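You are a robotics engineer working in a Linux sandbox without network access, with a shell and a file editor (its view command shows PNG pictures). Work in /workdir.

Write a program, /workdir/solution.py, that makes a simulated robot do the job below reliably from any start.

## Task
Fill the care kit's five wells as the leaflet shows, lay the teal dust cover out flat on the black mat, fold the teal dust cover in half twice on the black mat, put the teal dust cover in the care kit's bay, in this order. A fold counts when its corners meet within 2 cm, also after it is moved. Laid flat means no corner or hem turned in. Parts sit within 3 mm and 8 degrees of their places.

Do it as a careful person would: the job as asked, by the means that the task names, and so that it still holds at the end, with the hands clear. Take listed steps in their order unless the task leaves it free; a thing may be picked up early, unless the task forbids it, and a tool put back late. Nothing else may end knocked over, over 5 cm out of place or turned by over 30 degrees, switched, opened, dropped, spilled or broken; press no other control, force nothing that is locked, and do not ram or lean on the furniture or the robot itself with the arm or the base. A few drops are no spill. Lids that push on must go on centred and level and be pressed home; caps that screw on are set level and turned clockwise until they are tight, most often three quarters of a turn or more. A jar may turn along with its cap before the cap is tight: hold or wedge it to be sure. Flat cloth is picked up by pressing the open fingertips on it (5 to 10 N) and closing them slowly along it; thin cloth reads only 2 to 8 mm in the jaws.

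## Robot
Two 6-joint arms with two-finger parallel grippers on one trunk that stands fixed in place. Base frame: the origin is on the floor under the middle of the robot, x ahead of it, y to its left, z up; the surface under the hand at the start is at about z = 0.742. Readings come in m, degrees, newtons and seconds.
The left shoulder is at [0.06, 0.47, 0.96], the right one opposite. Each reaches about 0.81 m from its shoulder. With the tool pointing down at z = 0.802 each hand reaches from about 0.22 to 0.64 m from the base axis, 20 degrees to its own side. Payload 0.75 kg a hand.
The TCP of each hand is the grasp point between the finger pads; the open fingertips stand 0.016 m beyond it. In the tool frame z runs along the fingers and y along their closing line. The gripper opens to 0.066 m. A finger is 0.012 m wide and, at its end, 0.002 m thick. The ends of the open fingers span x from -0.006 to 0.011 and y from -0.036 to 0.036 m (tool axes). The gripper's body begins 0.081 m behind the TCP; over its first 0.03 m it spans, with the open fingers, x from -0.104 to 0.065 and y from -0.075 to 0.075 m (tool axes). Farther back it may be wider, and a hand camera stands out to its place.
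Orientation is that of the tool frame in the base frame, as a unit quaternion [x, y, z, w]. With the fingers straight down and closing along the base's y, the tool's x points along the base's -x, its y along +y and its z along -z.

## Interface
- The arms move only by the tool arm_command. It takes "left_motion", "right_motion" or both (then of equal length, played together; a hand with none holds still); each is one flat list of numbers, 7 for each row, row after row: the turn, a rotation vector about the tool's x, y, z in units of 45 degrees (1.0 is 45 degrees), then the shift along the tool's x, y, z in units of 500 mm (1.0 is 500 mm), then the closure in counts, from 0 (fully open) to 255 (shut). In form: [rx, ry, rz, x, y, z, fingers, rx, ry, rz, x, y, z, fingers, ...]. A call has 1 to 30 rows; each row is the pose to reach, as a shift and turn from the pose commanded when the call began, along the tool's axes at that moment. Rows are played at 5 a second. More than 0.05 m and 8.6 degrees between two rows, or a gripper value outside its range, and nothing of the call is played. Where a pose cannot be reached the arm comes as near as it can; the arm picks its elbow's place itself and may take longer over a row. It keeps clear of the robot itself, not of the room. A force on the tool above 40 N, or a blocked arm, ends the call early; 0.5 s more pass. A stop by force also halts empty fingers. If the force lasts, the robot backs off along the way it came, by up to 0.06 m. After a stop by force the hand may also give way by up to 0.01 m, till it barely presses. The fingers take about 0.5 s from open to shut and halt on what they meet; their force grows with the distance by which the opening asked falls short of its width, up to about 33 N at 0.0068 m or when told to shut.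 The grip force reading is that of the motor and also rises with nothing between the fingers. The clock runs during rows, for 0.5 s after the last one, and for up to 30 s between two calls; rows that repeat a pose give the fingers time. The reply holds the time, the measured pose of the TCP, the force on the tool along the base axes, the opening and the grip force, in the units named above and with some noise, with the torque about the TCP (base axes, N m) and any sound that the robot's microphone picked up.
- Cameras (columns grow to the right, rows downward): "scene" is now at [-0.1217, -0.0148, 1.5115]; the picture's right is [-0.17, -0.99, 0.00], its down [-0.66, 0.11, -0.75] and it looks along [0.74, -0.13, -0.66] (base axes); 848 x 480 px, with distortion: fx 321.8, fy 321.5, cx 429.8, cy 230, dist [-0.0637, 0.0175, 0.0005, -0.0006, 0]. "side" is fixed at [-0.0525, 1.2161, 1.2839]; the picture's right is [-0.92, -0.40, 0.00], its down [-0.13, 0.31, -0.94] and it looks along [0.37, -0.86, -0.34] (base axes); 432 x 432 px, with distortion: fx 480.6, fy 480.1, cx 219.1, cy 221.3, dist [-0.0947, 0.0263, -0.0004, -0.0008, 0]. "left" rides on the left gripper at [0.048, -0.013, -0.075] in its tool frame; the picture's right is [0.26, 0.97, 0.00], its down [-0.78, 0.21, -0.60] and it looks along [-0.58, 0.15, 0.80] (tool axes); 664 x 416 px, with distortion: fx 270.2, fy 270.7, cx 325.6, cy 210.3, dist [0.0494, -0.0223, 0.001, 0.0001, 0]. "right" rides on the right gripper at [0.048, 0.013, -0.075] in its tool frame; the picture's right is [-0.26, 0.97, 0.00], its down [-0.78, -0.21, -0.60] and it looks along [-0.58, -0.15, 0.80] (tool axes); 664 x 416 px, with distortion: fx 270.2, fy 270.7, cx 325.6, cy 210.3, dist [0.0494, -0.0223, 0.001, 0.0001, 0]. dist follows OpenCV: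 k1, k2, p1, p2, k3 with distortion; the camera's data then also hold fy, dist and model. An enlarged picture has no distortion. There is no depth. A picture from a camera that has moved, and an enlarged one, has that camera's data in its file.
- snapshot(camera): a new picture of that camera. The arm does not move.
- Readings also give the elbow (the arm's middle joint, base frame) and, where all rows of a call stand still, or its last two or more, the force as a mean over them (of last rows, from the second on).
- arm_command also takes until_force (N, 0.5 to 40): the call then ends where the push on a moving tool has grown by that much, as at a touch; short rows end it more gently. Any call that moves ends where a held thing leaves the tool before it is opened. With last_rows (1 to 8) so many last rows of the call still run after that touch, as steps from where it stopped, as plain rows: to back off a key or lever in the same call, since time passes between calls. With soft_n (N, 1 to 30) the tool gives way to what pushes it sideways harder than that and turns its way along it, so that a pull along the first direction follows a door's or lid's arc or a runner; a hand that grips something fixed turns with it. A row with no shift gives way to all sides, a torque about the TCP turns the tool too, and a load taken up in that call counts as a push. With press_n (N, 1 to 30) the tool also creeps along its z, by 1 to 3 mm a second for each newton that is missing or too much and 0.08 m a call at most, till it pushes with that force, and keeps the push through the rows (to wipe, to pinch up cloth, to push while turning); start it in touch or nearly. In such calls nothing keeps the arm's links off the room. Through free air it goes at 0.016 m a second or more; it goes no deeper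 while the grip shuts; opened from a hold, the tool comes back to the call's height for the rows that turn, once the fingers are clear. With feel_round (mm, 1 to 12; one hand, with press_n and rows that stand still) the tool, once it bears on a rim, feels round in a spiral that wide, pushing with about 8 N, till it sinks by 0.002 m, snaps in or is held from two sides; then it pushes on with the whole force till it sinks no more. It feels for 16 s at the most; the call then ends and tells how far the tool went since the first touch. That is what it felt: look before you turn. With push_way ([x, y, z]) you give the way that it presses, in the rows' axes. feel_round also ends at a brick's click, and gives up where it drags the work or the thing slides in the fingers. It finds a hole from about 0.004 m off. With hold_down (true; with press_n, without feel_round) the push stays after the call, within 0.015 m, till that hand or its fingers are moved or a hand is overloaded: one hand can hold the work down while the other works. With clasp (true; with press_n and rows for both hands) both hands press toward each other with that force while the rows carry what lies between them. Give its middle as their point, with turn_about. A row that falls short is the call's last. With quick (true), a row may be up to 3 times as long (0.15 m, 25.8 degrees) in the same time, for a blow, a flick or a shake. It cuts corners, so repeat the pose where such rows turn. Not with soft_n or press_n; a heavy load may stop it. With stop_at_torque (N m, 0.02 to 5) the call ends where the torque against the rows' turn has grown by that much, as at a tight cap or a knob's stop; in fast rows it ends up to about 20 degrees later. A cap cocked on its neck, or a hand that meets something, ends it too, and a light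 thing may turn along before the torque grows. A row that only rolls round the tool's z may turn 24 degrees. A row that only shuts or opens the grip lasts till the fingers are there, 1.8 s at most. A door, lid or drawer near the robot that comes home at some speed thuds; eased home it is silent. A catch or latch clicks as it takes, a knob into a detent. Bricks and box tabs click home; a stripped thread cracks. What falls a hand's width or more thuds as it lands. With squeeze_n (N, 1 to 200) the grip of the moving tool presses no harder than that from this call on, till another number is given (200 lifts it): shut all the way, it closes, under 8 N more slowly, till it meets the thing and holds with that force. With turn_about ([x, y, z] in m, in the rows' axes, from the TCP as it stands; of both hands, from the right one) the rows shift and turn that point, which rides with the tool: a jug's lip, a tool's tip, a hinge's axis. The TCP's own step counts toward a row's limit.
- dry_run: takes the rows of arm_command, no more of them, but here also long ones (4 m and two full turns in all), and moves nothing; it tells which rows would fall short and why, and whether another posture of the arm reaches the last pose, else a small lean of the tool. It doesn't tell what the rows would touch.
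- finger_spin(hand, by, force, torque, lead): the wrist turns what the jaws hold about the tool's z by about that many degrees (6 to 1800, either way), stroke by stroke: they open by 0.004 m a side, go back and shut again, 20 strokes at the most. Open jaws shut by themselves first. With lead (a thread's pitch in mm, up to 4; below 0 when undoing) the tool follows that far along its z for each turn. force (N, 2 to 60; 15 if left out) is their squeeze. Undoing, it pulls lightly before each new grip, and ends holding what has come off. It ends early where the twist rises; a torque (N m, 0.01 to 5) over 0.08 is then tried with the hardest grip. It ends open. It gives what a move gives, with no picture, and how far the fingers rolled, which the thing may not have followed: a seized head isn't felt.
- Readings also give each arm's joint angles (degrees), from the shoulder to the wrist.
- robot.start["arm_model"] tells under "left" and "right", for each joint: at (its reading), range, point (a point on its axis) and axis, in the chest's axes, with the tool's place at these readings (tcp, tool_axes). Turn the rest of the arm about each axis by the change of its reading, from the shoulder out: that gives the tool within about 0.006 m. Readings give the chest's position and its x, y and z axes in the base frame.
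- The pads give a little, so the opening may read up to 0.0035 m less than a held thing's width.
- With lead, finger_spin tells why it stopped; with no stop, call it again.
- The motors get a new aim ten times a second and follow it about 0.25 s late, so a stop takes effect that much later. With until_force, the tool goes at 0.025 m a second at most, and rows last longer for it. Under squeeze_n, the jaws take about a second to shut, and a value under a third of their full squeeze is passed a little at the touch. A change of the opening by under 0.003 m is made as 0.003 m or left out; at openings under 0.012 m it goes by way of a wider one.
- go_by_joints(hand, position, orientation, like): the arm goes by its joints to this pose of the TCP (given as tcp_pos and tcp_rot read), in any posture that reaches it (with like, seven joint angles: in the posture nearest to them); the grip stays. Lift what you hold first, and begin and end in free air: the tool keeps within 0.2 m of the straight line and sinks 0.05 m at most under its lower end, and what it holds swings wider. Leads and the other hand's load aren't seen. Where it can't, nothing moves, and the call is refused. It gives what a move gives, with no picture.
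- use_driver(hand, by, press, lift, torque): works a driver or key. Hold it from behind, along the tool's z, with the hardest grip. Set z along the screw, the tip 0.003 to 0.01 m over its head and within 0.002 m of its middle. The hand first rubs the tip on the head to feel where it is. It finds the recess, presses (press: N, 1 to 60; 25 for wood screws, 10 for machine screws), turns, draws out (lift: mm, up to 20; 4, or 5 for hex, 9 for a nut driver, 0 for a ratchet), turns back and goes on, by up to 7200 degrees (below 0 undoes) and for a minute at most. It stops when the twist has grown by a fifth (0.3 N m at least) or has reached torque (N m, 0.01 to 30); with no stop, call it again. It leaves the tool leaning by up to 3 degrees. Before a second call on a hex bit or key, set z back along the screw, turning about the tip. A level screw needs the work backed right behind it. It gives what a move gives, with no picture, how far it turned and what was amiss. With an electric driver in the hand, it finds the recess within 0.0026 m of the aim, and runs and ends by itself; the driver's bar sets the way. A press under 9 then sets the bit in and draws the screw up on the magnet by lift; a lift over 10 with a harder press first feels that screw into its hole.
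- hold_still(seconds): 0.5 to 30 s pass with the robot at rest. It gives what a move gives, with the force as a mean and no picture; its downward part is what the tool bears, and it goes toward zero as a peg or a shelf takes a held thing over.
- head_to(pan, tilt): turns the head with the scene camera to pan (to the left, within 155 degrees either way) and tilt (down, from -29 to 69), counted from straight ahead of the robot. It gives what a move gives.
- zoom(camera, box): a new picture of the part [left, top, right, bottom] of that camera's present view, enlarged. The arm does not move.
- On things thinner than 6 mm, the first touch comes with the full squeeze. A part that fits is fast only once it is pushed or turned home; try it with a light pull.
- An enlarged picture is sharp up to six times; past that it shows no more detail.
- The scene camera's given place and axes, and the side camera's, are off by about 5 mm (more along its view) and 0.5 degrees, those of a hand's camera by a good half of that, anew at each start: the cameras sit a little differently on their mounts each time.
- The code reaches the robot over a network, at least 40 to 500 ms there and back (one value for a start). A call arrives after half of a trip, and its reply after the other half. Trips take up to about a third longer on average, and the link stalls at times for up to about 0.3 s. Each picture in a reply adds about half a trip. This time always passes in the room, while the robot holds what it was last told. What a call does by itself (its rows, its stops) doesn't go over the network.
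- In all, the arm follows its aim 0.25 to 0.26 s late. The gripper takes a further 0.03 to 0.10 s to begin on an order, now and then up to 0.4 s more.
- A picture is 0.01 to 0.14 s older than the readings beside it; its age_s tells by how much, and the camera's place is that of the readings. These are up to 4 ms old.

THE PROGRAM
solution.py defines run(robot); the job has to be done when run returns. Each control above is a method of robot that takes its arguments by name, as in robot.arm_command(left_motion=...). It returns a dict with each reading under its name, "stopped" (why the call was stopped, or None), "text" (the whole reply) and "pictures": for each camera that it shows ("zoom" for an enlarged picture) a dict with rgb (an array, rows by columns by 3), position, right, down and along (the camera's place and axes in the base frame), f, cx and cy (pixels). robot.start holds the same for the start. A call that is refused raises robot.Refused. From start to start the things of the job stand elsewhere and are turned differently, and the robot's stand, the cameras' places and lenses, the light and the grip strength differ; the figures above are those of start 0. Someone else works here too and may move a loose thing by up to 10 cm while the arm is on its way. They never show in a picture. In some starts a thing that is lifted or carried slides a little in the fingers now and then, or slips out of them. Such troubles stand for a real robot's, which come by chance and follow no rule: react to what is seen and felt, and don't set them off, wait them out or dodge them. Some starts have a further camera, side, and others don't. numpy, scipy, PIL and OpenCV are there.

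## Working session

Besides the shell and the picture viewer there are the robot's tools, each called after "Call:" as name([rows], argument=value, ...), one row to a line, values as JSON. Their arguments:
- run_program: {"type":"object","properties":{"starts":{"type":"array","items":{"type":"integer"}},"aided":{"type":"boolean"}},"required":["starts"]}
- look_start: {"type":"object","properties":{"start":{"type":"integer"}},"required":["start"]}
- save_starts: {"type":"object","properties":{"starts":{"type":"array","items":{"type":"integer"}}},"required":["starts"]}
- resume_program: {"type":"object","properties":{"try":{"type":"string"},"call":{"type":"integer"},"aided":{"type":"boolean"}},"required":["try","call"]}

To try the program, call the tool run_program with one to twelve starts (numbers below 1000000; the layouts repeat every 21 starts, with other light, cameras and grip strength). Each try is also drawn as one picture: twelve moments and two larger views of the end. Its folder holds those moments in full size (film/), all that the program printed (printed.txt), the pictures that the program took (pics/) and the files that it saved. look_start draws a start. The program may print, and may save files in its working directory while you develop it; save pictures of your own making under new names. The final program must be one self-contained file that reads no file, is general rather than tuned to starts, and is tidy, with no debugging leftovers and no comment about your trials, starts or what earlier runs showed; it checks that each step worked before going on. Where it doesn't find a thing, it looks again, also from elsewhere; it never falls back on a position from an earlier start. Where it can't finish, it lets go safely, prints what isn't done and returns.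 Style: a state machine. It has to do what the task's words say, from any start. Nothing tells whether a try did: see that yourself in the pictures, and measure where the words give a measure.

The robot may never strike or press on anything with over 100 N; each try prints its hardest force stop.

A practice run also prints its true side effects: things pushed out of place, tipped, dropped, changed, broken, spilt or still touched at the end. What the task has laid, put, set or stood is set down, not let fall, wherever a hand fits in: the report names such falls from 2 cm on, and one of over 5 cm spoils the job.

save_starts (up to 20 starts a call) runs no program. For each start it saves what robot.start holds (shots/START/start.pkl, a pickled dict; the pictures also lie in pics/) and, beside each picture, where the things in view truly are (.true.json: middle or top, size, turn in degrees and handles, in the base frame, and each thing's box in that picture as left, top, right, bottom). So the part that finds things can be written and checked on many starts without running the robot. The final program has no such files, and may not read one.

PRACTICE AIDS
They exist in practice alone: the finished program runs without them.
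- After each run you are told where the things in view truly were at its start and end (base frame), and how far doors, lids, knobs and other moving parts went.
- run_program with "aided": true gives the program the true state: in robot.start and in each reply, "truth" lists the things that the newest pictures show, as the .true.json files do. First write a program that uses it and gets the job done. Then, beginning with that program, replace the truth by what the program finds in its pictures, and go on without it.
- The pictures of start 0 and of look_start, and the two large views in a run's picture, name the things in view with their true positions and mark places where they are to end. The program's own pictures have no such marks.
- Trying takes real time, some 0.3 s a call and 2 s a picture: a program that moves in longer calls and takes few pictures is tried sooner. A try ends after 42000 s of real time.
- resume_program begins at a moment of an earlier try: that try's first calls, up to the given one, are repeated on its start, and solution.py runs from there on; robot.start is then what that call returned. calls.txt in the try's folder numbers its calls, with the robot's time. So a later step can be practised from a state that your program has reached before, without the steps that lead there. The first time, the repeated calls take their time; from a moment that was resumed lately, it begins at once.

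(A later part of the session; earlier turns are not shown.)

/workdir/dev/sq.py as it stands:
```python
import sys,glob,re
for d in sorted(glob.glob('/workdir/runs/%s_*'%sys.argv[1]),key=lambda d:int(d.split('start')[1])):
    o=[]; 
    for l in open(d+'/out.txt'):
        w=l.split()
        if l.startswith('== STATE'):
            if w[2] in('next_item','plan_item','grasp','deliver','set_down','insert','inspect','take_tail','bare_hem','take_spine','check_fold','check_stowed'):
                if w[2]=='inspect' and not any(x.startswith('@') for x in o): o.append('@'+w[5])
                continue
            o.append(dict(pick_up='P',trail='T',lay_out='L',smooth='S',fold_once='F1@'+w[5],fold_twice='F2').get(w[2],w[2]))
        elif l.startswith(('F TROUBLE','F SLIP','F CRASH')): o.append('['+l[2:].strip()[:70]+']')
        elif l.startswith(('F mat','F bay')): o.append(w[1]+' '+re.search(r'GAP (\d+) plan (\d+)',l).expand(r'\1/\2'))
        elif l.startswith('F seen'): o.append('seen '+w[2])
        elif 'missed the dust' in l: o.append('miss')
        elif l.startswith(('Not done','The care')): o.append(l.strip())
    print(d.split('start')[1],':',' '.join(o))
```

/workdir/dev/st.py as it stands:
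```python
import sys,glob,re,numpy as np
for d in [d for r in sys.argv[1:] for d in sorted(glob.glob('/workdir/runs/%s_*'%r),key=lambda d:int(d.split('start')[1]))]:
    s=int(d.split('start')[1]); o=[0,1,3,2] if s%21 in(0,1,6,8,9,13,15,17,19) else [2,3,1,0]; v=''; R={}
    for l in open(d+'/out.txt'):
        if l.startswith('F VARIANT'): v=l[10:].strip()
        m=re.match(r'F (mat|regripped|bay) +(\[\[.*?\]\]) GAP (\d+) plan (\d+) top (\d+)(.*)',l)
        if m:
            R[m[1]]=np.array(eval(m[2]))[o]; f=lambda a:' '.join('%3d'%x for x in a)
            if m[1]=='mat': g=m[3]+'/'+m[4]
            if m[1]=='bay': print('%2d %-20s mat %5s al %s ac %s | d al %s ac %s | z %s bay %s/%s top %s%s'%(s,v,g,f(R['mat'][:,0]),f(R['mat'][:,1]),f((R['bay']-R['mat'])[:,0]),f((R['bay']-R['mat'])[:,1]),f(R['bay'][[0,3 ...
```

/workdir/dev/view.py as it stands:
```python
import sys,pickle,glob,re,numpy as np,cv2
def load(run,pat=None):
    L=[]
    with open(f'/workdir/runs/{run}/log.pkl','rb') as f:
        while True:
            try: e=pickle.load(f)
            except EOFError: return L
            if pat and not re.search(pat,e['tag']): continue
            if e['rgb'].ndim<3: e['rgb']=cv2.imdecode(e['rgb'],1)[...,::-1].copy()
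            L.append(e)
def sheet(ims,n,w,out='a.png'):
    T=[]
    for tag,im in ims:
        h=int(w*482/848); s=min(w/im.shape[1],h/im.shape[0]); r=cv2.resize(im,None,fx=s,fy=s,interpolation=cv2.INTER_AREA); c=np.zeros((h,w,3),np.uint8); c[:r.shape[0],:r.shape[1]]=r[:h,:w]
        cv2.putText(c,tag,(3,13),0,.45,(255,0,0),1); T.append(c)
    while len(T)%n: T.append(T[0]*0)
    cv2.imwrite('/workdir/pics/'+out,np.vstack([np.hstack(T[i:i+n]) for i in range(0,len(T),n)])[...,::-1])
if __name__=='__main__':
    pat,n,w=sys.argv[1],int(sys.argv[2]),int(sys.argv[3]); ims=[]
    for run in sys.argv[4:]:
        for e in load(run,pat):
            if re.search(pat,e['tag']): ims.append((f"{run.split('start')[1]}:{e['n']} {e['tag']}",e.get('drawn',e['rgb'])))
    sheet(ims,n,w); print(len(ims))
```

Call:
run_program(starts=[2,3,4,5,7,10,11,12,14,16,18,6], aided=true)

```text
start 2: the program ran to its end; ended at 391 s after 151 calls; force stops 0; side effects: kit cover is still touched; picture: runs/136_start2/film.png
truly, at the start (base frame, m): small grease tub middle [0.314, 0.096, 0.764], turned -86.0 degrees; oil dropper bottle middle [0.376, 0.255, 0.789], turned -178.0 degrees; spare tap tube middle [0.378, 0.164, 0.784], turned -102.0 degrees; push grease gun middle [0.469, 0.33, 0.789], turned 18.0 degrees; fuse vial middle [0.549, 0.128, 0.768], turned 152.0 degrees; teal dust cover middle [0.489, -0.123, 0.767], its own corners [[0.524, -0.077, 0.743], [0.592, -0.155, 0.743], [0.504, -0.099, 0.806], [0.324, -0.089, 0.743]], 21% lying open; black mat top [0.48, -0.18, 0.742], turned -90.0 degrees; care kit's bay top [0.515, -0.575, 0.744], turned -90.0 degrees; care kit case middle [0.482, -0.575, 0.757], turned -90.0 degrees; care kit leaflet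 middle [0.801, -0.129, 0.873], turned -92.0 degrees
truly, at the end (base frame, m): small grease tub middle [0.328, 0.292, 0.764], turned -95.0 degrees; oil dropper bottle middle [0.366, 0.305, 0.789], turned -165.0 degrees; spare tap tube middle [0.4, 0.279, 0.751], turned -81.0 degrees; push grease gun middle [0.469, 0.33, 0.789], turned 18.0 degrees; fuse vial middle [0.512, 0.221, 0.748], turned 156.0 degrees; teal dust cover middle [0.423, -0.086, 0.749], its own corners [[0.311, -0.281, 0.745], [0.317, -0.271, 0.746], [0.401, 0.127, 0.743], [0.404, 0.136, 0.742]], 48% lying open; black mat top [0.48, -0.18, 0.742], turned -90.0 degrees; care kit's bay top [0.515, -0.575, 0.744], turned -90.0 degrees; care kit leaflet middle [0.801, -0.129, 0.873], turned -92.0 degrees

start 3: the program ran to its end; ended at 364 s after 161 calls; force stops 0; side effects: none; picture: runs/136_start3/film.png
truly, at the start (base frame, m): small grease tub middle [0.44, 0.466, 0.764], turned 74.0 degrees; oil dropper bottle middle [0.327, 0.223, 0.789], turned 61.0 degrees; spare tap tube middle [0.359, 0.294, 0.784], turned -77.0 degrees; push grease gun middle [0.532, 0.251, 0.789], turned 36.0 degrees; fuse vial middle [0.407, 0.275, 0.768], turned -98.0 degrees; teal dust cover middle [0.46, -0.152, 0.767], its own corners [[0.502, -0.112, 0.743], [0.579, -0.156, 0.743], [0.43, -0.1, 0.767], [0.304, -0.143, 0.743]], 20% lying open; black mat top [0.48, -0.08, 0.742], turned -90.0 degrees; care kit's bay top [0.515, -0.475, 0.744], turned -90.0 degrees
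truly, at the end (base frame, m): small grease tub middle [0.44, 0.466, 0.764], turned 74.0 degrees; oil dropper bottle middle [0.335, 0.435, 0.757], turned -5.0 degrees; spare tap tube middle [0.366, 0.411, 0.751], turned -10.0 degrees; push grease gun middle [0.523, 0.413, 0.754], turned 10.0 degrees; fuse vial middle [0.409, 0.347, 0.748], turned 179.0 degrees; teal dust cover middle [0.502, -0.492, 0.749], its own corners [[0.579, -0.382, 0.75], [0.591, -0.396, 0.746], [0.57, -0.399, 0.758], [0.562, -0.384, 0.756]], 26% lying open; black mat top [0.48, -0.08, 0.742], turned -90.0 degrees; care kit's bay top [0.517, -0.479, 0.744], turned -90.0 degrees; care kit case middle [0.484, -0.479, 0.757], turned -90.0 degrees

start 4: the program ran to its end; ended at 340 s after 119 calls; force stops 1, the hardest at 51 N; side effects: kit taps on the floor; kit cover is still touched; picture: runs/136_start4/film.png
truly, at the start (base frame, m): small grease tub middle [0.618, 0.352, 0.764], turned -72.0 degrees; oil dropper bottle middle [0.356, 0.219, 0.789], turned 28.0 degrees; spare tap tube middle [0.398, 0.281, 0.784], turned -112.0 degrees; push grease gun middle [0.501, 0.252, 0.789], turned -107.0 degrees; fuse vial middle [0.628, 0.201, 0.768], turned 5.0 degrees; teal dust cover middle [0.516, -0.122, 0.766], its own corners [[0.553, -0.078, 0.743], [0.619, -0.152, 0.745], [0.474, -0.091, 0.777], [0.375, -0.097, 0.743]], 18% lying open; black mat top [0.48, -0.08, 0.742], turned -90.0 degrees; care kit's bay top [0.515, -0.475, 0.744], turned -90.0 degrees
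truly, at the end (base frame, m): small grease tub middle [0.616, 0.393, 0.764], turned -73.0 degrees; oil dropper bottle middle [0.363, 0.429, 0.757], turned -5.0 degrees; spare tap tube middle [0.395, 0.601, 0.011], turned 119.0 degrees; push grease gun middle [0.566, 0.263, 0.754], turned 63.0 degrees; fuse vial middle [0.631, 0.238, 0.748], turned -4.0 degrees; teal dust cover middle [0.467, -0.146, 0.795], its own corners [[0.429, 0.074, 0.793], [0.378, -0.082, 0.755], [0.515, -0.305, 0.983], [0.438, -0.209, 0.743]], 31% lying open; black mat top [0.48, -0.08, 0.742], turned -90.0 degrees; care kit's bay top [0.515, -0.475, 0.744], turned -90.0 degrees; care kit case middle [0.482, -0.475, 0.757], turned -90.0 degrees; care kit leaflet middle [0.805, -0.076, 0.873], turned -93.0 degrees

start 5: the program ran to its end; ended at 334 s after 127 calls; force stops 0; side effects: none; picture: runs/136_start5/film.png
truly, at the start (base frame, m): small grease tub middle [0.421, 0.277, 0.764], turned -158.0 degrees; oil dropper bottle middle [0.341, 0.247, 0.789], turned -169.0 degrees; spare tap tube middle [0.401, 0.357, 0.784], turned -85.0 degrees; push grease gun middle [0.429, 0.191, 0.789], turned 27.0 degrees; fuse vial middle [0.29, 0.202, 0.768], turned -23.0 degrees; teal dust cover middle [0.522, -0.07, 0.766], its own corners [[0.559, -0.017, 0.743], [0.627, -0.089, 0.743], [0.496, -0.043, 0.797], [0.359, -0.088, 0.743]], 21% lying open; black mat top [0.48, -0.08, 0.742], turned -90.0 degrees; care kit's bay top [0.515, -0.475, 0.744], turned -90.0 degrees; care kit case middle [0.482, -0.475, 0.757], turned -90.0 degrees
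truly, at the end (base frame, m): small grease tub middle [0.422, 0.417, 0.764], turned -151.0 degrees; oil dropper bottle middle [0.347, 0.433, 0.757], turned 176.0 degrees; spare tap tube middle [0.389, 0.376, 0.784], turned -79.0 degrees; push grease gun middle [0.433, 0.368, 0.789], turned 47.0 degrees; fuse vial middle [0.298, 0.25, 0.748], turned -9.0 degrees; teal dust cover middle [0.463, -0.073, 0.743], its own corners [[0.63, 0.128, 0.751], [0.331, 0.147, 0.746], [0.299, -0.279, 0.747], [0.606, -0.293, 0.752]], 97% lying open; black mat top [0.48, -0.08, 0.742], turned -90.0 degrees; care kit's bay top [0.515, -0.475, 0.744], turned -90.0 degrees; care kit case middle [0.482, -0.475, 0.757], turned -90.0 degrees

start 7: the program ran to its end; ended at 333 s after 128 calls; force stops 0; side effects: none; picture: runs/136_start7/film.png
truly, at the start (base frame, m): small grease tub middle [0.591, 0.244, 0.764], turned 158.0 degrees; oil dropper bottle middle [0.414, 0.217, 0.789], turned 64.0 degrees; spare tap tube middle [0.351, 0.285, 0.784], turned -68.0 degrees; push grease gun middle [0.313, 0.41, 0.789], turned -29.0 degrees; fuse vial middle [0.497, 0.24, 0.768], turned -158.0 degrees; teal dust cover middle [0.519, -0.112, 0.766], its own corners [[0.556, -0.065, 0.743], [0.642, -0.102, 0.743], [0.504, -0.048, 0.783], [0.359, -0.099, 0.743]], 20% lying open; black mat top [0.48, -0.08, 0.742], turned -90.0 degrees; care kit's bay top [0.515, -0.475, 0.744], turned -90.0 degrees
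truly, at the end (base frame, m): small grease tub middle [0.591, 0.394, 0.764], turned -168.0 degrees; oil dropper bottle middle [0.407, 0.369, 0.789], turned 72.0 degrees; spare tap tube middle [0.337, 0.412, 0.751], turned -179.0 degrees; push grease gun middle [0.313, 0.41, 0.789], turned -29.0 degrees; fuse vial middle [0.505, 0.288, 0.748], turned 176.0 degrees; teal dust cover middle [0.452, -0.074, 0.743], its own corners [[0.611, 0.124, 0.743], [0.298, 0.144, 0.743], [0.3, -0.291, 0.743], [0.586, -0.25, 0.743]], 98% lying open; black mat top [0.48, -0.08, 0.742], turned -90.0 degrees; care kit's bay top [0.515, -0.475, 0.744], turned -90.0 degrees; care kit case middle [0.482, -0.475, 0.757], turned -90.0 degrees

start 10: the program ran to its end; ended at 344 s after 123 calls; force stops 0; side effects: kit taps on the floor; picture: runs/136_start10/film.png
truly, at the start (base frame, m): small grease tub middle [0.395, 0.421, 0.764], turned -59.0 degrees; oil dropper bottle middle [0.548, 0.208, 0.789], turned -84.0 degrees; spare tap tube middle [0.321, 0.266, 0.784], turned -54.0 degrees; push grease gun middle [0.402, 0.249, 0.789], turned 126.0 degrees; fuse vial middle [0.3, 0.203, 0.768], turned -14.0 degrees; teal dust cover middle [0.534, -0.094, 0.767], its own corners [[0.539, -0.053, 0.748], [0.649, -0.088, 0.743], [0.49, -0.056, 0.779], [0.368, -0.116, 0.743]], 20% lying open; black mat top [0.48, -0.08, 0.742], turned -90.0 degrees; care kit's bay top [0.515, -0.475, 0.744], turned -90.0 degrees; care kit case middle [0.482, -0.475, 0.757], turned -90.0 degrees
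truly, at the end (base frame, m): small grease tub middle [0.395, 0.427, 0.764], turned -58.0 degrees; oil dropper bottle middle [0.554, 0.371, 0.789], turned -98.0 degrees; spare tap tube middle [0.326, 0.509, 0.011], turned 142.0 degrees; push grease gun middle [0.445, 0.395, 0.754], turned 146.0 degrees; fuse vial middle [0.326, 0.334, 0.748], turned -13.0 degrees; teal dust cover middle [0.464, -0.09, 0.744], its own corners [[0.301, 0.115, 0.747], [0.562, 0.131, 0.744], [0.579, -0.303, 0.749], [0.34, -0.319, 0.743]], 87% lying open; black mat top [0.48, -0.08, 0.742], turned -90.0 degrees; care kit's bay top [0.515, -0.475, 0.744], turned -90.0 degrees; care kit case middle [0.482, -0.475, 0.757], turned -90.0 degrees; care kit leaflet middle [0.803, 0.103, 0.873], turned -87.0 degrees

start 11: the program ran to its end; ended at 338 s after 129 calls; force stops 0; side effects: kit cover is still touched; picture: runs/136_start11/film.png
truly, at the start (base frame, m): small grease tub middle [0.707, 0.328, 0.764], turned -119.0 degrees; oil dropper bottle middle [0.485, 0.231, 0.789], turned -80.0 degrees; spare tap tube middle [0.289, 0.318, 0.784], turned -93.0 degrees; push grease gun middle [0.511, 0.304, 0.789], turned 8.0 degrees; fuse vial middle [0.359, 0.369, 0.768], turned -63.0 degrees; teal dust cover middle [0.508, -0.102, 0.765], its own corners [[0.541, -0.051, 0.743], [0.619, -0.117, 0.745], [0.497, -0.064, 0.794], [0.35, -0.084, 0.743]], 20% lying open; black mat top [0.48, -0.08, 0.742], turned -90.0 degrees; care kit's bay top [0.515, -0.475, 0.744], turned -90.0 degrees
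truly, at the end (base frame, m): small grease tub middle [0.711, 0.346, 0.764], turned -131.0 degrees; oil dropper bottle middle [0.485, 0.368, 0.789], turned -82.0 degrees; spare tap tube middle [0.308, 0.375, 0.751], turned -28.0 degrees; push grease gun middle [0.533, 0.422, 0.754], turned -5.0 degrees; fuse vial middle [0.359, 0.369, 0.768], turned -63.0 degrees; teal dust cover middle [0.566, -0.025, 0.757], its own corners [[0.589, 0.17, 0.757], [0.599, 0.13, 0.78], [0.567, -0.246, 0.743], [0.449, -0.121, 0.76]], 26% lying open; black mat top [0.48, -0.08, 0.742], turned -90.0 degrees; care kit's bay top [0.515, -0.475, 0.744], turned -90.0 degrees; care kit case middle [0.482, -0.475, 0.757], turned -90.0 degrees; care kit leaflet middle [0.869, -0.044, 0.873], turned -94.0 degrees

start 12: the program ran to its end; ended at 472 s after 181 calls; force stops 0; side effects: none; picture: runs/136_start12/film.png
truly, at the start (base frame, m): small grease tub middle [0.497, 0.286, 0.764], turned -96.0 degrees; oil dropper bottle middle [0.426, 0.233, 0.789], turned -78.0 degrees; spare tap tube middle [0.369, 0.347, 0.784], turned -106.0 degrees; push grease gun middle [0.641, 0.233, 0.789], turned -95.0 degrees; fuse vial middle [0.444, 0.296, 0.768], turned 12.0 degrees; teal dust cover middle [0.49, -0.142, 0.766], its own corners [[0.509, -0.081, 0.743], [0.598, -0.139, 0.743], [0.477, -0.097, 0.805], [0.331, -0.162, 0.743]], 20% lying open; black mat top [0.48, -0.08, 0.742], turned -90.0 degrees; care kit's bay top [0.515, -0.475, 0.744], turned -90.0 degrees; care kit case middle [0.482, -0.475, 0.757], turned -90.0 degrees
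truly, at the end (base frame, m): small grease tub middle [0.496, 0.392, 0.764], turned -93.0 degrees; oil dropper bottle middle [0.425, 0.372, 0.789], turned -31.0 degrees; spare tap tube middle [0.369, 0.347, 0.784], turned -106.0 degrees; push grease gun middle [0.64, 0.421, 0.753], turned 178.0 degrees; fuse vial middle [0.468, 0.367, 0.748], turned -172.0 degrees; teal dust cover middle [0.504, -0.49, 0.748], its own corners [[0.574, -0.378, 0.752], [0.574, -0.379, 0.75], [0.561, -0.387, 0.758], [0.558, -0.377, 0.752]], 26% lying open; black mat top [0.48, -0.08, 0.742], turned -90.0 degrees; care kit's bay top [0.516, -0.478, 0.744], turned -90.0 degrees; care kit case middle [0.483, -0.478, 0.757], turned -90.0 degrees; care kit leaflet middle [0.801, -0.114, 0.873], turned -88.0 degrees

start 14: the program ran to its end; ended at 336 s after 128 calls; force stops 0; side effects: none; picture: runs/136_start14/film.png
truly, at the start (base frame, m): small grease tub middle [0.394, 0.257, 0.764], turned 177.0 degrees; oil dropper bottle middle [0.665, 0.22, 0.789], turned -61.0 degrees; spare tap tube middle [0.486, 0.221, 0.784], turned -85.0 degrees; push grease gun middle [0.539, 0.243, 0.789], turned 66.0 degrees; fuse vial middle [0.558, 0.312, 0.768], turned 82.0 degrees; teal dust cover middle [0.496, -0.122, 0.766], its own corners [[0.515, -0.067, 0.743], [0.603, -0.107, 0.743], [0.464, -0.082, 0.784], [0.334, -0.15, 0.743]], 21% lying open; black mat top [0.48, -0.08, 0.742], turned -90.0 degrees; care kit's bay top [0.515, -0.475, 0.744], turned -90.0 degrees; care kit case middle [0.482, -0.475, 0.757], turned -90.0 degrees
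truly, at the end (base frame, m): small grease tub middle [0.401, 0.392, 0.764], turned -176.0 degrees; oil dropper bottle middle [0.668, 0.384, 0.789], turned -106.0 degrees; spare tap tube middle [0.522, 0.403, 0.75], turned -67.0 degrees; push grease gun middle [0.465, 0.401, 0.754], turned -40.0 degrees; fuse vial middle [0.394, 0.494, 0.748], turned 156.0 degrees; teal dust cover middle [0.441, -0.082, 0.744], its own corners [[0.596, 0.131, 0.744], [0.286, 0.131, 0.743], [0.296, -0.306, 0.746], [0.602, -0.29, 0.753]], 98% lying open; black mat top [0.48, -0.08, 0.742], turned -90.0 degrees; care kit's bay top [0.515, -0.475, 0.744], turned -90.0 degrees; care kit case middle [0.482, -0.475, 0.757], turned -90.0 degrees

start 16: the program ran to its end; ended at 446 s after 189 calls; force stops 0; side effects: none; picture: runs/136_start16/film.png
truly, at the start (base frame, m): small grease tub middle [0.4, 0.208, 0.764], turned 76.0 degrees; oil dropper bottle middle [0.547, 0.224, 0.789], turned -18.0 degrees; spare tap tube middle [0.307, 0.225, 0.784], turned -81.0 degrees; push grease gun middle [0.285, 0.3, 0.789], turned 111.0 degrees; fuse vial middle [0.569, 0.323, 0.768], turned -88.0 degrees; teal dust cover middle [0.501, -0.098, 0.766], its own corners [[0.502, -0.043, 0.743], [0.598, -0.072, 0.749], [0.442, -0.102, 0.78], [0.358, -0.174, 0.743]], 20% lying open; black mat top [0.48, -0.08, 0.742], turned -90.0 degrees; care kit's bay top [0.515, -0.475, 0.744], turned -90.0 degrees
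truly, at the end (base frame, m): small grease tub middle [0.397, 0.393, 0.764], turned 89.0 degrees; oil dropper bottle middle [0.545, 0.386, 0.789], turned -16.0 degrees; spare tap tube middle [0.331, 0.413, 0.751], turned -9.0 degrees; push grease gun middle [0.287, 0.379, 0.754], turned 174.0 degrees; fuse vial middle [0.582, 0.385, 0.748], turned 3.0 degrees; teal dust cover middle [0.486, -0.498, 0.75], its own corners [[0.539, -0.38, 0.745], [0.54, -0.391, 0.745], [0.542, -0.387, 0.757], [0.538, -0.379, 0.75]], 24% lying open; black mat top [0.48, -0.08, 0.742], turned -90.0 degrees; care kit's bay top [0.516, -0.478, 0.744], turned -90.0 degrees; care kit case middle [0.483, -0.478, 0.757], turned -90.0 degrees

start 18: the program ran to its end; ended at 369 s after 168 calls; force stops 0; side effects: none; picture: runs/136_start18/film.png
truly, at the start (base frame, m): small grease tub middle [0.43, 0.265, 0.764], turned 73.0 degrees; oil dropper bottle middle [0.293, 0.34, 0.789], turned 51.0 degrees; spare tap tube middle [0.368, 0.293, 0.784], turned -76.0 degrees; push grease gun middle [0.478, 0.373, 0.789], turned 173.0 degrees; fuse vial middle [0.531, 0.295, 0.768], turned 41.0 degrees; teal dust cover middle [0.507, -0.08, 0.764], its own corners [[0.527, -0.022, 0.743], [0.617, -0.068, 0.744], [0.451, -0.044, 0.753], [0.342, -0.127, 0.743]], 21% lying open; black mat top [0.48, -0.08, 0.742], turned -90.0 degrees; care kit's bay top [0.515, -0.475, 0.744], turned -90.0 degrees
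truly, at the end (base frame, m): small grease tub middle [0.426, 0.392, 0.764], turned 92.0 degrees; oil dropper bottle middle [0.293, 0.34, 0.789], turned 51.0 degrees; spare tap tube middle [0.429, 0.463, 0.751], turned 51.0 degrees; push grease gun middle [0.478, 0.373, 0.789], turned 173.0 degrees; fuse vial middle [0.529, 0.344, 0.748], turned 3.0 degrees; teal dust cover middle [0.493, -0.497, 0.75], its own corners [[0.533, -0.368, 0.745], [0.551, -0.381, 0.752], [0.551, -0.38, 0.754], [0.546, -0.417, 0.75]], 25% lying open; black mat top [0.48, -0.08, 0.742], turned -90.0 degrees; care kit's bay top [0.516, -0.479, 0.744], turned -90.0 degrees; care kit case middle [0.483, -0.479, 0.757], turned -90.0 degrees; care kit leaflet middle [0.822, -0.097, 0.873], turned -89.0 degrees

start 6: the program ran to its end; ended at 431 s after 176 calls; force stops 0; side effects: none; picture: runs/136_start6/film.png
truly, at the start (base frame, m): small grease tub middle [0.476, 0.448, 0.764], turned -158.0 degrees; oil dropper bottle middle [0.375, 0.445, 0.789], turned -63.0 degrees; spare tap tube middle [0.349, 0.532, 0.784], turned -112.0 degrees; push grease gun middle [0.523, 0.556, 0.789], turned 86.0 degrees; fuse vial middle [0.319, 0.467, 0.768], turned -177.0 degrees; teal dust cover middle [0.497, 0.111, 0.766], its own corners [[0.535, 0.154, 0.743], [0.608, 0.08, 0.745], [0.532, 0.127, 0.809], [0.351, 0.154, 0.743]], 18% lying open; black mat top [0.48, 0.12, 0.742], turned -90.0 degrees; care kit's bay top [0.515, -0.275, 0.744], turned -90.0 degrees; care kit case middle [0.482, -0.275, 0.757], turned -90.0 degrees
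truly, at the end (base frame, m): small grease tub middle [0.484, 0.597, 0.764], turned -170.0 degrees; oil dropper bottle middle [0.379, 0.572, 0.789], turned -65.0 degrees; spare tap tube middle [0.326, 0.595, 0.751], turned -13.0 degrees; push grease gun middle [0.523, 0.556, 0.789], turned 86.0 degrees; fuse vial middle [0.282, 0.503, 0.748], turned 3.0 degrees; teal dust cover middle [0.51, -0.284, 0.749], its own corners [[0.443, -0.175, 0.746], [0.443, -0.179, 0.745], [0.392, -0.235, 0.745], [0.434, -0.175, 0.745]], 28% lying open; black mat top [0.48, 0.12, 0.742], turned -90.0 degrees; care kit's bay top [0.516, -0.277, 0.744], turned -90.0 degrees; care kit case middle [0.483, -0.277, 0.757], turned -90.0 degrees
```

```bash
cd /workdir/dev; python3 st.py 136; python3 sq.py 136
```

```text
 3 0.015 -25 0.003 95   mat 29/27 al   0  -7  -6  13 ac  -6  -8   2  11 | d al   9   1  -2  -7 ac   0  -5   2   4 | z  16   4 bay 33/31 top 35 [59, 86]
 6 0.01 0 0.0 92        mat 17/17 al   2  -5  -1   3 ac  -9  -4   7   6 | d al  42 -11 -15 -15 ac -27  10   8   9 | z   3   3 bay 79/79 top 43 [-88, 86]
12 0.03 -15 0.003 95    mat 14/13 al  -2  -4  -1   7 ac  -3  -4   4   3 | d al   9   1  -1  -8 ac  -3  -5   3   4 | z  16   8 bay 17/16 top 36 [51, 96]
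16 0.03 -15 0.003 95    mat 15/15 al   0  -6  -3   9 ac   1  -1   2  -2 | d al   3   1  -1  -2 ac   1  -1  -3   2 | z  15   3 bay 14/12 top 43 [23, 92]
18 0 -25 0.003 95       mat 27/26 al   6   1   4 -11 ac  -3  10   6 -13 | d al  25  -7  -9  -8 ac   4  -4   0   1 | z   8   3 bay 51/51 top 40 [29, 90]
2 : @30 P T L L miss L S F1@274 F2 [TROUBLE fold_twice a pinch has missed a layer]
3 : @32 P T L L S F1@171 F2 mat 29/27 seen 21 stow bay 33/31 seen 23
4 : @41 P T L L L P T L P T
5 : @34 P T L miss L P T L L S S
6 : @31 P T L L L S F1@233 F2 mat 17/17 seen 11 stow bay 79/79 seen 61
7 : @33 P T L L [SLIP lay_out the load slipped out of the fingers] recover_cloth T L L L S
10 : @34 P T L P T L L L L
11 : @34 P T L L L L L L P
12 : @38 P T L L L S F1@257 F2 mat 14/13 seen 9 stow bay 17/16 seen 19
14 : @39 P T L miss miss L L L S
16 : @38 P T L miss L L S F1@259 F2 mat 15/15 seen 11 stow bay 14/12 seen 8
18 : @28 P T L L S F1@171 F2 mat 27/26 seen 31 stow bay 51/51 seen 51
```

```bash
cd /workdir/dev; python3 view.py 'inspect' 9 220 136_start10 136_start11 136_start14 136_start5 136_start7 2>&1 | tail -2; grep -h "flat?\|hems\|^==\|state" ../runs/136_start11/out.txt | head -60
```

```text
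31
== STATE inspect 13 t 34 20:03:35
   hems []
== STATE pick_up 14 t 34 20:03:36
== STATE trail 20 t 50 20:04:08
== STATE take_tail 23 t 62 20:04:48
== STATE lay_out 31 t 79 20:06:03
== STATE inspect 40 t 98 20:07:38
   hems [np.float64(1.0), np.float64(1.36), np.float64(1.99), np.float64(2.16), np.float64(2.2), np.float64(3.41)]
== STATE lay_out 49 t 122 20:08:29
== STATE inspect 56 t 138 20:09:55
   hems [np.float64(1.47), np.float64(1.54), np.float64(2.0)]
== STATE lay_out 63 t 164 20:11:08
== STATE inspect 73 t 184 20:13:02
   hems [np.float64(1.39), np.float64(1.6), np.float64(1.71), np.float64(1.78), np.float64(1.85), np.float64(2.03)]
== STATE lay_out 81 t 209 20:13:55
== STATE inspect 89 t 228 20:15:15
   hems [np.float64(1.06), np.float64(1.08), np.float64(1.26), np.float64(1.42), np.float64(1.49), np.float64(1.69), np.float64(1.75), np.float64(1.78)]
== STATE lay_out 96 t 253 20:16:20
== STATE inspect 105 t 272 20:17:45
   hems [np.float64(0.84), np.float64(1.5), np.float64(1.52), np.float64(1.82), np.float64(2.11)]
== STATE lay_out 112 t 297 20:19:14
== STATE inspect 122 t 317 20:21:06
   hems [np.float64(1.37), np.float64(2.16)]
== STATE pick_up 124 t 323 20:21:12
== END trail 129 337.9
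```

View /workdir/pics/a.png

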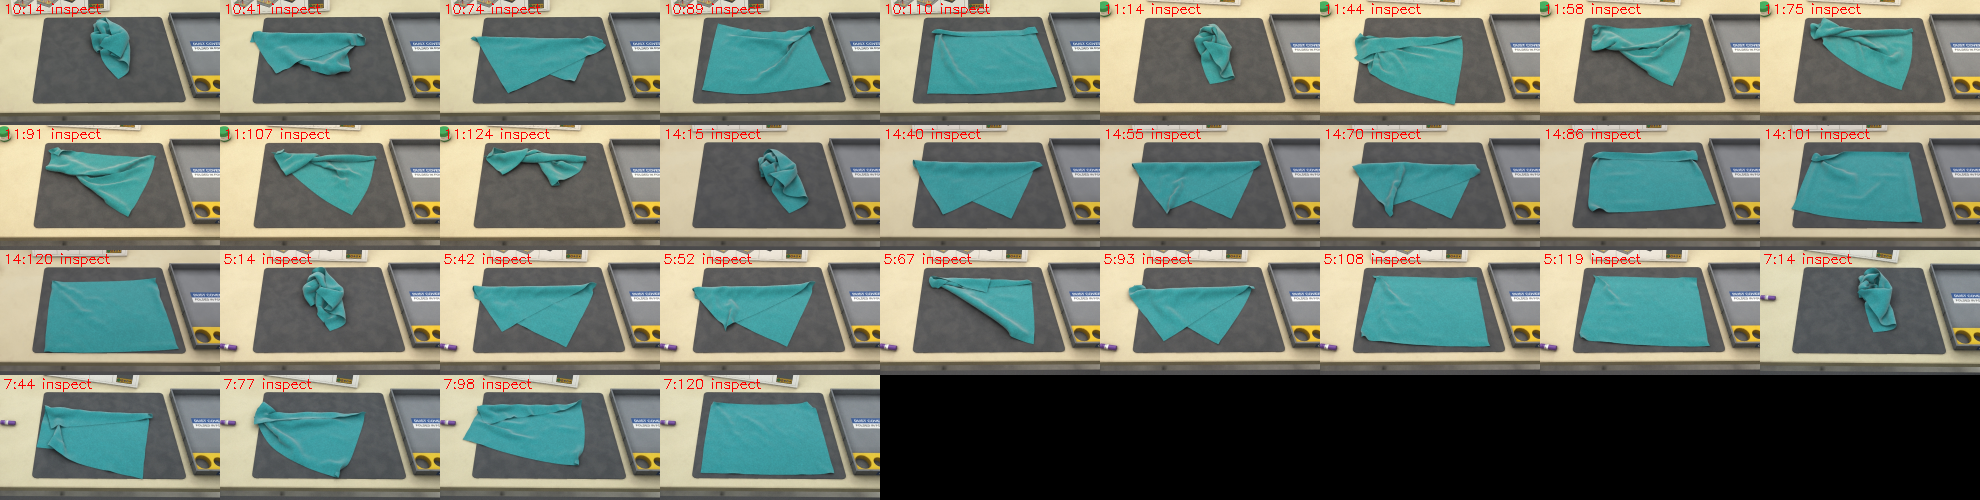

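```bash
cd /workdir/dev; python3 view.py 'stack|^bay|close' 5 400 136_start6 2>&1 | tail -2; ls ../runs/123_start6 | head; grep -n "def trail_path" -A24 old_p8c_X3.txt | head -60; grep -h "swerve" ../runs/136_start6/out.txt ../runs/123_start*/out.txt
```

```text
4
calls.txt
ckpt_101.pkl
ckpt_115.pkl
ckpt_12.pkl
ckpt_127.pkl
ckpt_13.pkl
ckpt_147.pkl
ckpt_150.pkl
ckpt_162.pkl
ckpt_165.pkl
131:    def trail_path(self, stroke, out):
132-        """Poses that lead the packet by its spine, which faces this way, round toward the case and low over the rim."""
133-        spot, turn, bend = stroke.pin + 0.04 * out, 270 - heading(stroke.out) % 360, 270 - heading(out) % 360
134-        steps = [(stroke.pin, 0.03, 0), (spot, 0.035, 0)]
135-        for share in (0.25, 0.5, 0.75, 1.0):
136-            spot = spot + 0.035 * way(heading(out) + bend * (1.1 * share + 0.2))
137-            steps.append((spot, 0.035 + 0.04 * share, turn * share))
138-        steps += [(self.kit.bay + [-0.025, aside], height, turn) for aside, height in INTO_BAY]
139-        return [stroke.carried(*step) for step in steps]
140-
141-    def stow(self):
142-        """The right hand takes the packet by its spine and trails it into the bay, so that the corners stay stacked."""
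143-        rig, cloth = self.rig, self.see_folded(PACKET, "packet")
144-        hook("stack", self, "mat")
145-        self.see_kit()
146-        middle, out, sides = cloth.rectangle()
147-        out = -out * np.sign(out[0])
148-        near = middle + out * (sides[1] / 2 - 0.04)
149-        near = np.mean([cloth.edge(near + side * sides[0] / 2, side) for side in (normal_of(out), -normal_of(out))], 0)
150-        spine = cloth.edge(near + 0.03 * out, out) + 0.003 * out
151-        stroke = plan_stroke(rig, "right", spine, out, 0.03, 4, self.blocks, lambda stroke: self.trail_path(stroke, out))
152-        if not scoop(rig, stroke, self.blocks, 0.0029):
153-            raise Trouble("the fingers do not get hold of the whole packet")
154-        carry(rig, {"right": self.trail_path(stroke, out)}, 0.09)
155-        hook("stack", self, "laid")
   swerve 0.2245493602694637 0.08999999999999989
   swerve 0.2646168339661017 0.06999999999999992
   swerve 7.026422896434497 0.12
   swerve 7.672583248167598 0.12
   swerve 4.481528523585212 0.12
   swerve 5.291476845369488 0.12
   swerve 0.5423514411688757 0.12
   swerve 1.1512724221327062 0.12
   swerve 6.822615628184906 0.12
   swerve 7.922410789950135 0.12
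   swerve 6.75010304060811 0.12
   swerve 7.826891746401088 0.12
   swerve 0.46423907432398437 0.12
   swerve 0.7745709655321207 0.12
   swerve 0.27267017046034425 0.12
   swerve 0.7779375003858888 0.12
   swerve 0.5096420364883443 0.12
   swerve 1.0086178017755572 0.12
   swerve 6.252012865457061 0.12
   swerve 5.684719523973968 0.12
   swerve 0.30865285323150715 0.12
   swerve 0.6933699399288002 0.12
   swerve 6.674392636546088 0.12
   swerve 7.629080499835453 0.12
   swerve 6.592761349540126 0.12
   swerve 6.538603801488819 0.12
```

View /workdir/pics/a.png

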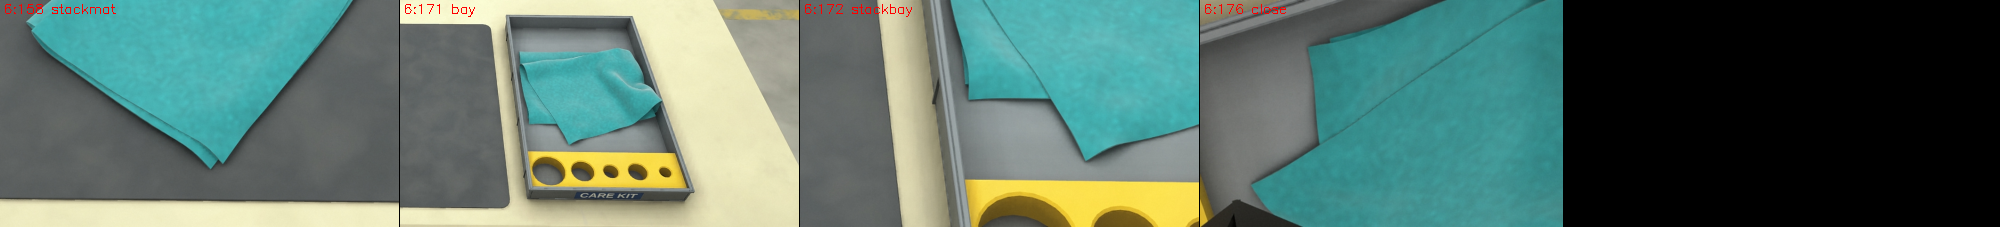

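```bash
cd /workdir/dev; ls ../runs/123_start6 | grep -v ckpt; ls ../runs/123_start6/*.py; grep -h "^F\|stack" ../runs/136_start6/out.txt | head -20; python3 st.py 123; python3 st.py 134; python3 st.py 133
```

```text
calls.txt
film.png
log.pkl
out.txt
printed.txt
solution.py
../runs/123_start6/solution.py
F VARIANT 0.01 0 0.0 92
F flat z [1, 10, 1, 9] sides [311, 307, 438, 423]
F ridge    ridge-wise [222, 216, -214, -220] cross [-133, 129, -134, 134] z [1, 10, 1, 6] [2.1, 2.2]
F laid     ridge-wise [220, 218, -213, -219] cross [-140, -138, -142, -140] z [3, 1, 3, 1] [2.0, 2.1]
F strip    out [-10, -14, -11, -13] along [220, 217, -214, -220] z [3, 1, 3, 1] width 155 skew 0 [0.483 0.103]
F bared    out [-10, -14, -11, -13] along [220, 217, -214, -220] bare [0, 0]
F bared    out [-14, -14, -14, -13] along [217, 217, -210, -220] bare [6, 8]
F strip    out [-14, -14, -15, -14] along [219, 218, -208, -218] z [5, 1, 3, 1] width 159 skew -2 [0.486 0.104]
F bared    out [-14, -14, -15, -14] along [219, 218, -208, -218] bare [7, 8]
F undrawn  out [-10, -7, -14, -10] along [204, 203, -195, -205]
F ridge2   ridge-wise [-6, -4, 8, 11] cross [200, 201, -189, -199] z [5, 1, 3, 1] [2.1, 4.1]
F half2    ridge-wise [4, 4, 4, 7] cross [163, 164, -155, -165] z [4, 1, 4, 1] [2.1, 4.1]
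F hanging2 ridge-wise [-1, -12, -29, -24] cross [5, -12, -14, -3] z [37, 33, 42, 36] [2.2, 4.0]
F laid2    ridge-wise [8, 5, -6, -6] cross [198, 201, 190, 195] z [4, 1, 1, 2] [2.3, 4.3]
F draped   [[-2, -8, 4], [-5, -4, 1], [6, 6, 1], [1, 6, 2]] GAP 16 plan 16 top 26 
F spine    w 4.4 tip [-9, 9, 14]
F handed   [[2, -9, 2], [-5, -4, 1], [3, 7, 1], [0, 7, 2]] GAP 16 plan 16 top 29 
F mat      [[2, -9, 3], [-5, -4, 1], [3, 6, 1], [-1, 7, 2]] GAP 17 plan 17 top 28 
F seen 11
F spine    w 3.4 tip [-4, 1, 7]
 0                      mat 24/18 al  -1  -4   4   1 ac  -3  -6  10  -1 | d al   7   2  -7  -2 ac   1   1  -6   4 | z  13   3 bay 14/11 top 36 [-105, 65]
 1                      mat   7/5 al   0  -2  -1   3 ac   1  -2   2  -1 | d al   7  -1  -3  -2 ac  -1   1   0   1 | z  10   3 bay 12/10 top 32 [-106, 71]
 3                      mat 16/16 al  -2  -5  -2   9 ac   0  -4   1   3 | d al  21  -4  -6 -11 ac  11  -9  -1   0 | z   9   3 bay 38/38 top 21 [65, 103]
 4                      mat 12/11 al   2  -3  -5   6 ac   0   5  -2  -2 | d al  13  -3  -2  -9 ac   5  -5  -1   1 | z   9   3 bay 23/23 top 24 [46, 102]
 5                      mat 15/14 al   3  -4  -6   7 ac   3   5  -4  -4 | d al  12  -4  -1  -8 ac   2  -6   1   4 | z  10   3 bay 24/24 top 30 [44, 99]
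 6                      mat  14/6 al   1  -3   0   2 ac   0  -2   2   1 | d al  19  -1  -8  -9 ac  -8   1   2   5 | z  10   6 bay 31/30 top 45 [-115, 62]
 7                      mat   8/8 al   0  -2  -1   4 ac  -1   4  -2  -1 | d al  10  -4  -2  -4 ac   1  -4   1   3 | z   9   3 bay 16/16 top 28 [54, 99]
 8                      mat 15/15 al   4  -5  -2   3 ac  -4  -7   6   5 | d al   8   1  -4  -5 ac   1   0  -1   1 | z   6   3 bay 19/19 top 31 [-101, 74]
 9                      mat  13/9 al   3  -4  -3   4 ac   1   2   1  -4 | d al   9  -1  -2  -5 ac  -1  -1   0   3 | z  16   4 bay 20/17 top 33 [-97, 81]
10                      mat  10/8 al   2  -3  -3   4 ac  -1   3  -2  -1 | d al  17  -4  -4  -8 ac   4  -5   1   2 | z  11   3 bay 27/26 top 34 [53, 100]
13                      mat 25/22 al   9  -5  -4   0 ac  -7  -8  11   4 | d al   9   3  -5  -7 ac   0   0  -2   1 | z  13   3 bay 32/31 top 46 [-96, 56]
15                      mat  10/5 al   2  -3  -1   2 ac   0  -2   2   0 | d al   5  -1  -2  -2 ac   0   0   1   0 | z  12   3 bay 13/11 top 37 [-94, 78]
 0                      mat 16/13 al   4  -1  -3   0 ac   0  -7   1   6 | d al   7  -1  -3  -3 ac  -2   2   0   1 | z  18   3 bay 22/16 top 40 [-109, 69]
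 0                      mat 13/12 al   0   1   0   0 ac   8   0  -5  -2 | d al  10  -4  -4  -3 ac  -6   3   3   0 | z  11   5 bay 16/16 top 29 [-77, 91]
 2                      mat 17/15 al  -3  -3  -2   8 ac  -5  -3   2   5 | d al   7   3  -1  -9 ac  -7  -5   6   8 | z  11   3 bay 27/25 top 28 [44, 108]
 6                      mat   8/7 al   1  -2  -2   4 ac   3  -3   2  -1 | d al  13  -3  -3  -8 ac -11  -5  -8  24 | z   8   3 bay 35/35 top 36 [-78, 96]
 8                      mat 14/13 al   1  -2  -2   4 ac   0  -7   2   5 | d al  14  -3  -4  -8 ac  -8  -3 -10  20 | z   7   3 bay 39/39 top 39 [-73, 99]
10                      mat  10/9 al   1  -2  -2   3 ac  -1   5  -2  -2 | d al   5   0  -1  -4 ac  -3  -8   4   7 | z  17   8 bay 15/11 top 25 [46, 105]
11                      mat 15/14 al   0  -5  -3   8 ac  -3  -2   1   4 | d al  12   0  -3  -9 ac  -5  -5   4   7 | z   9   3 bay 23/22 top 30 [40, 104]
11                      mat   9/7 al   2  -3  -2   4 ac   1   0  -1   0 | d al   9  -2  -2  -6 ac -11  -8   8  10 | z  10   3 bay 24/23 top 28 [50, 101]
15                      mat 15/14 al   0   2  -5   3 ac  -1   8  -5  -3 | d al  10  -4   0  -7 ac  -1   3   0   0 | z  13   9 bay 19/18 top 36 [-96, 81]
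 3 0 -25                mat 16/16 al  -2  -5  -2   9 ac   0  -4   1   3 | d al   5   4   1  -9 ac  -1  -6   3   4 | z  29  31 bay 17/17 top 33 [46, 113]
```

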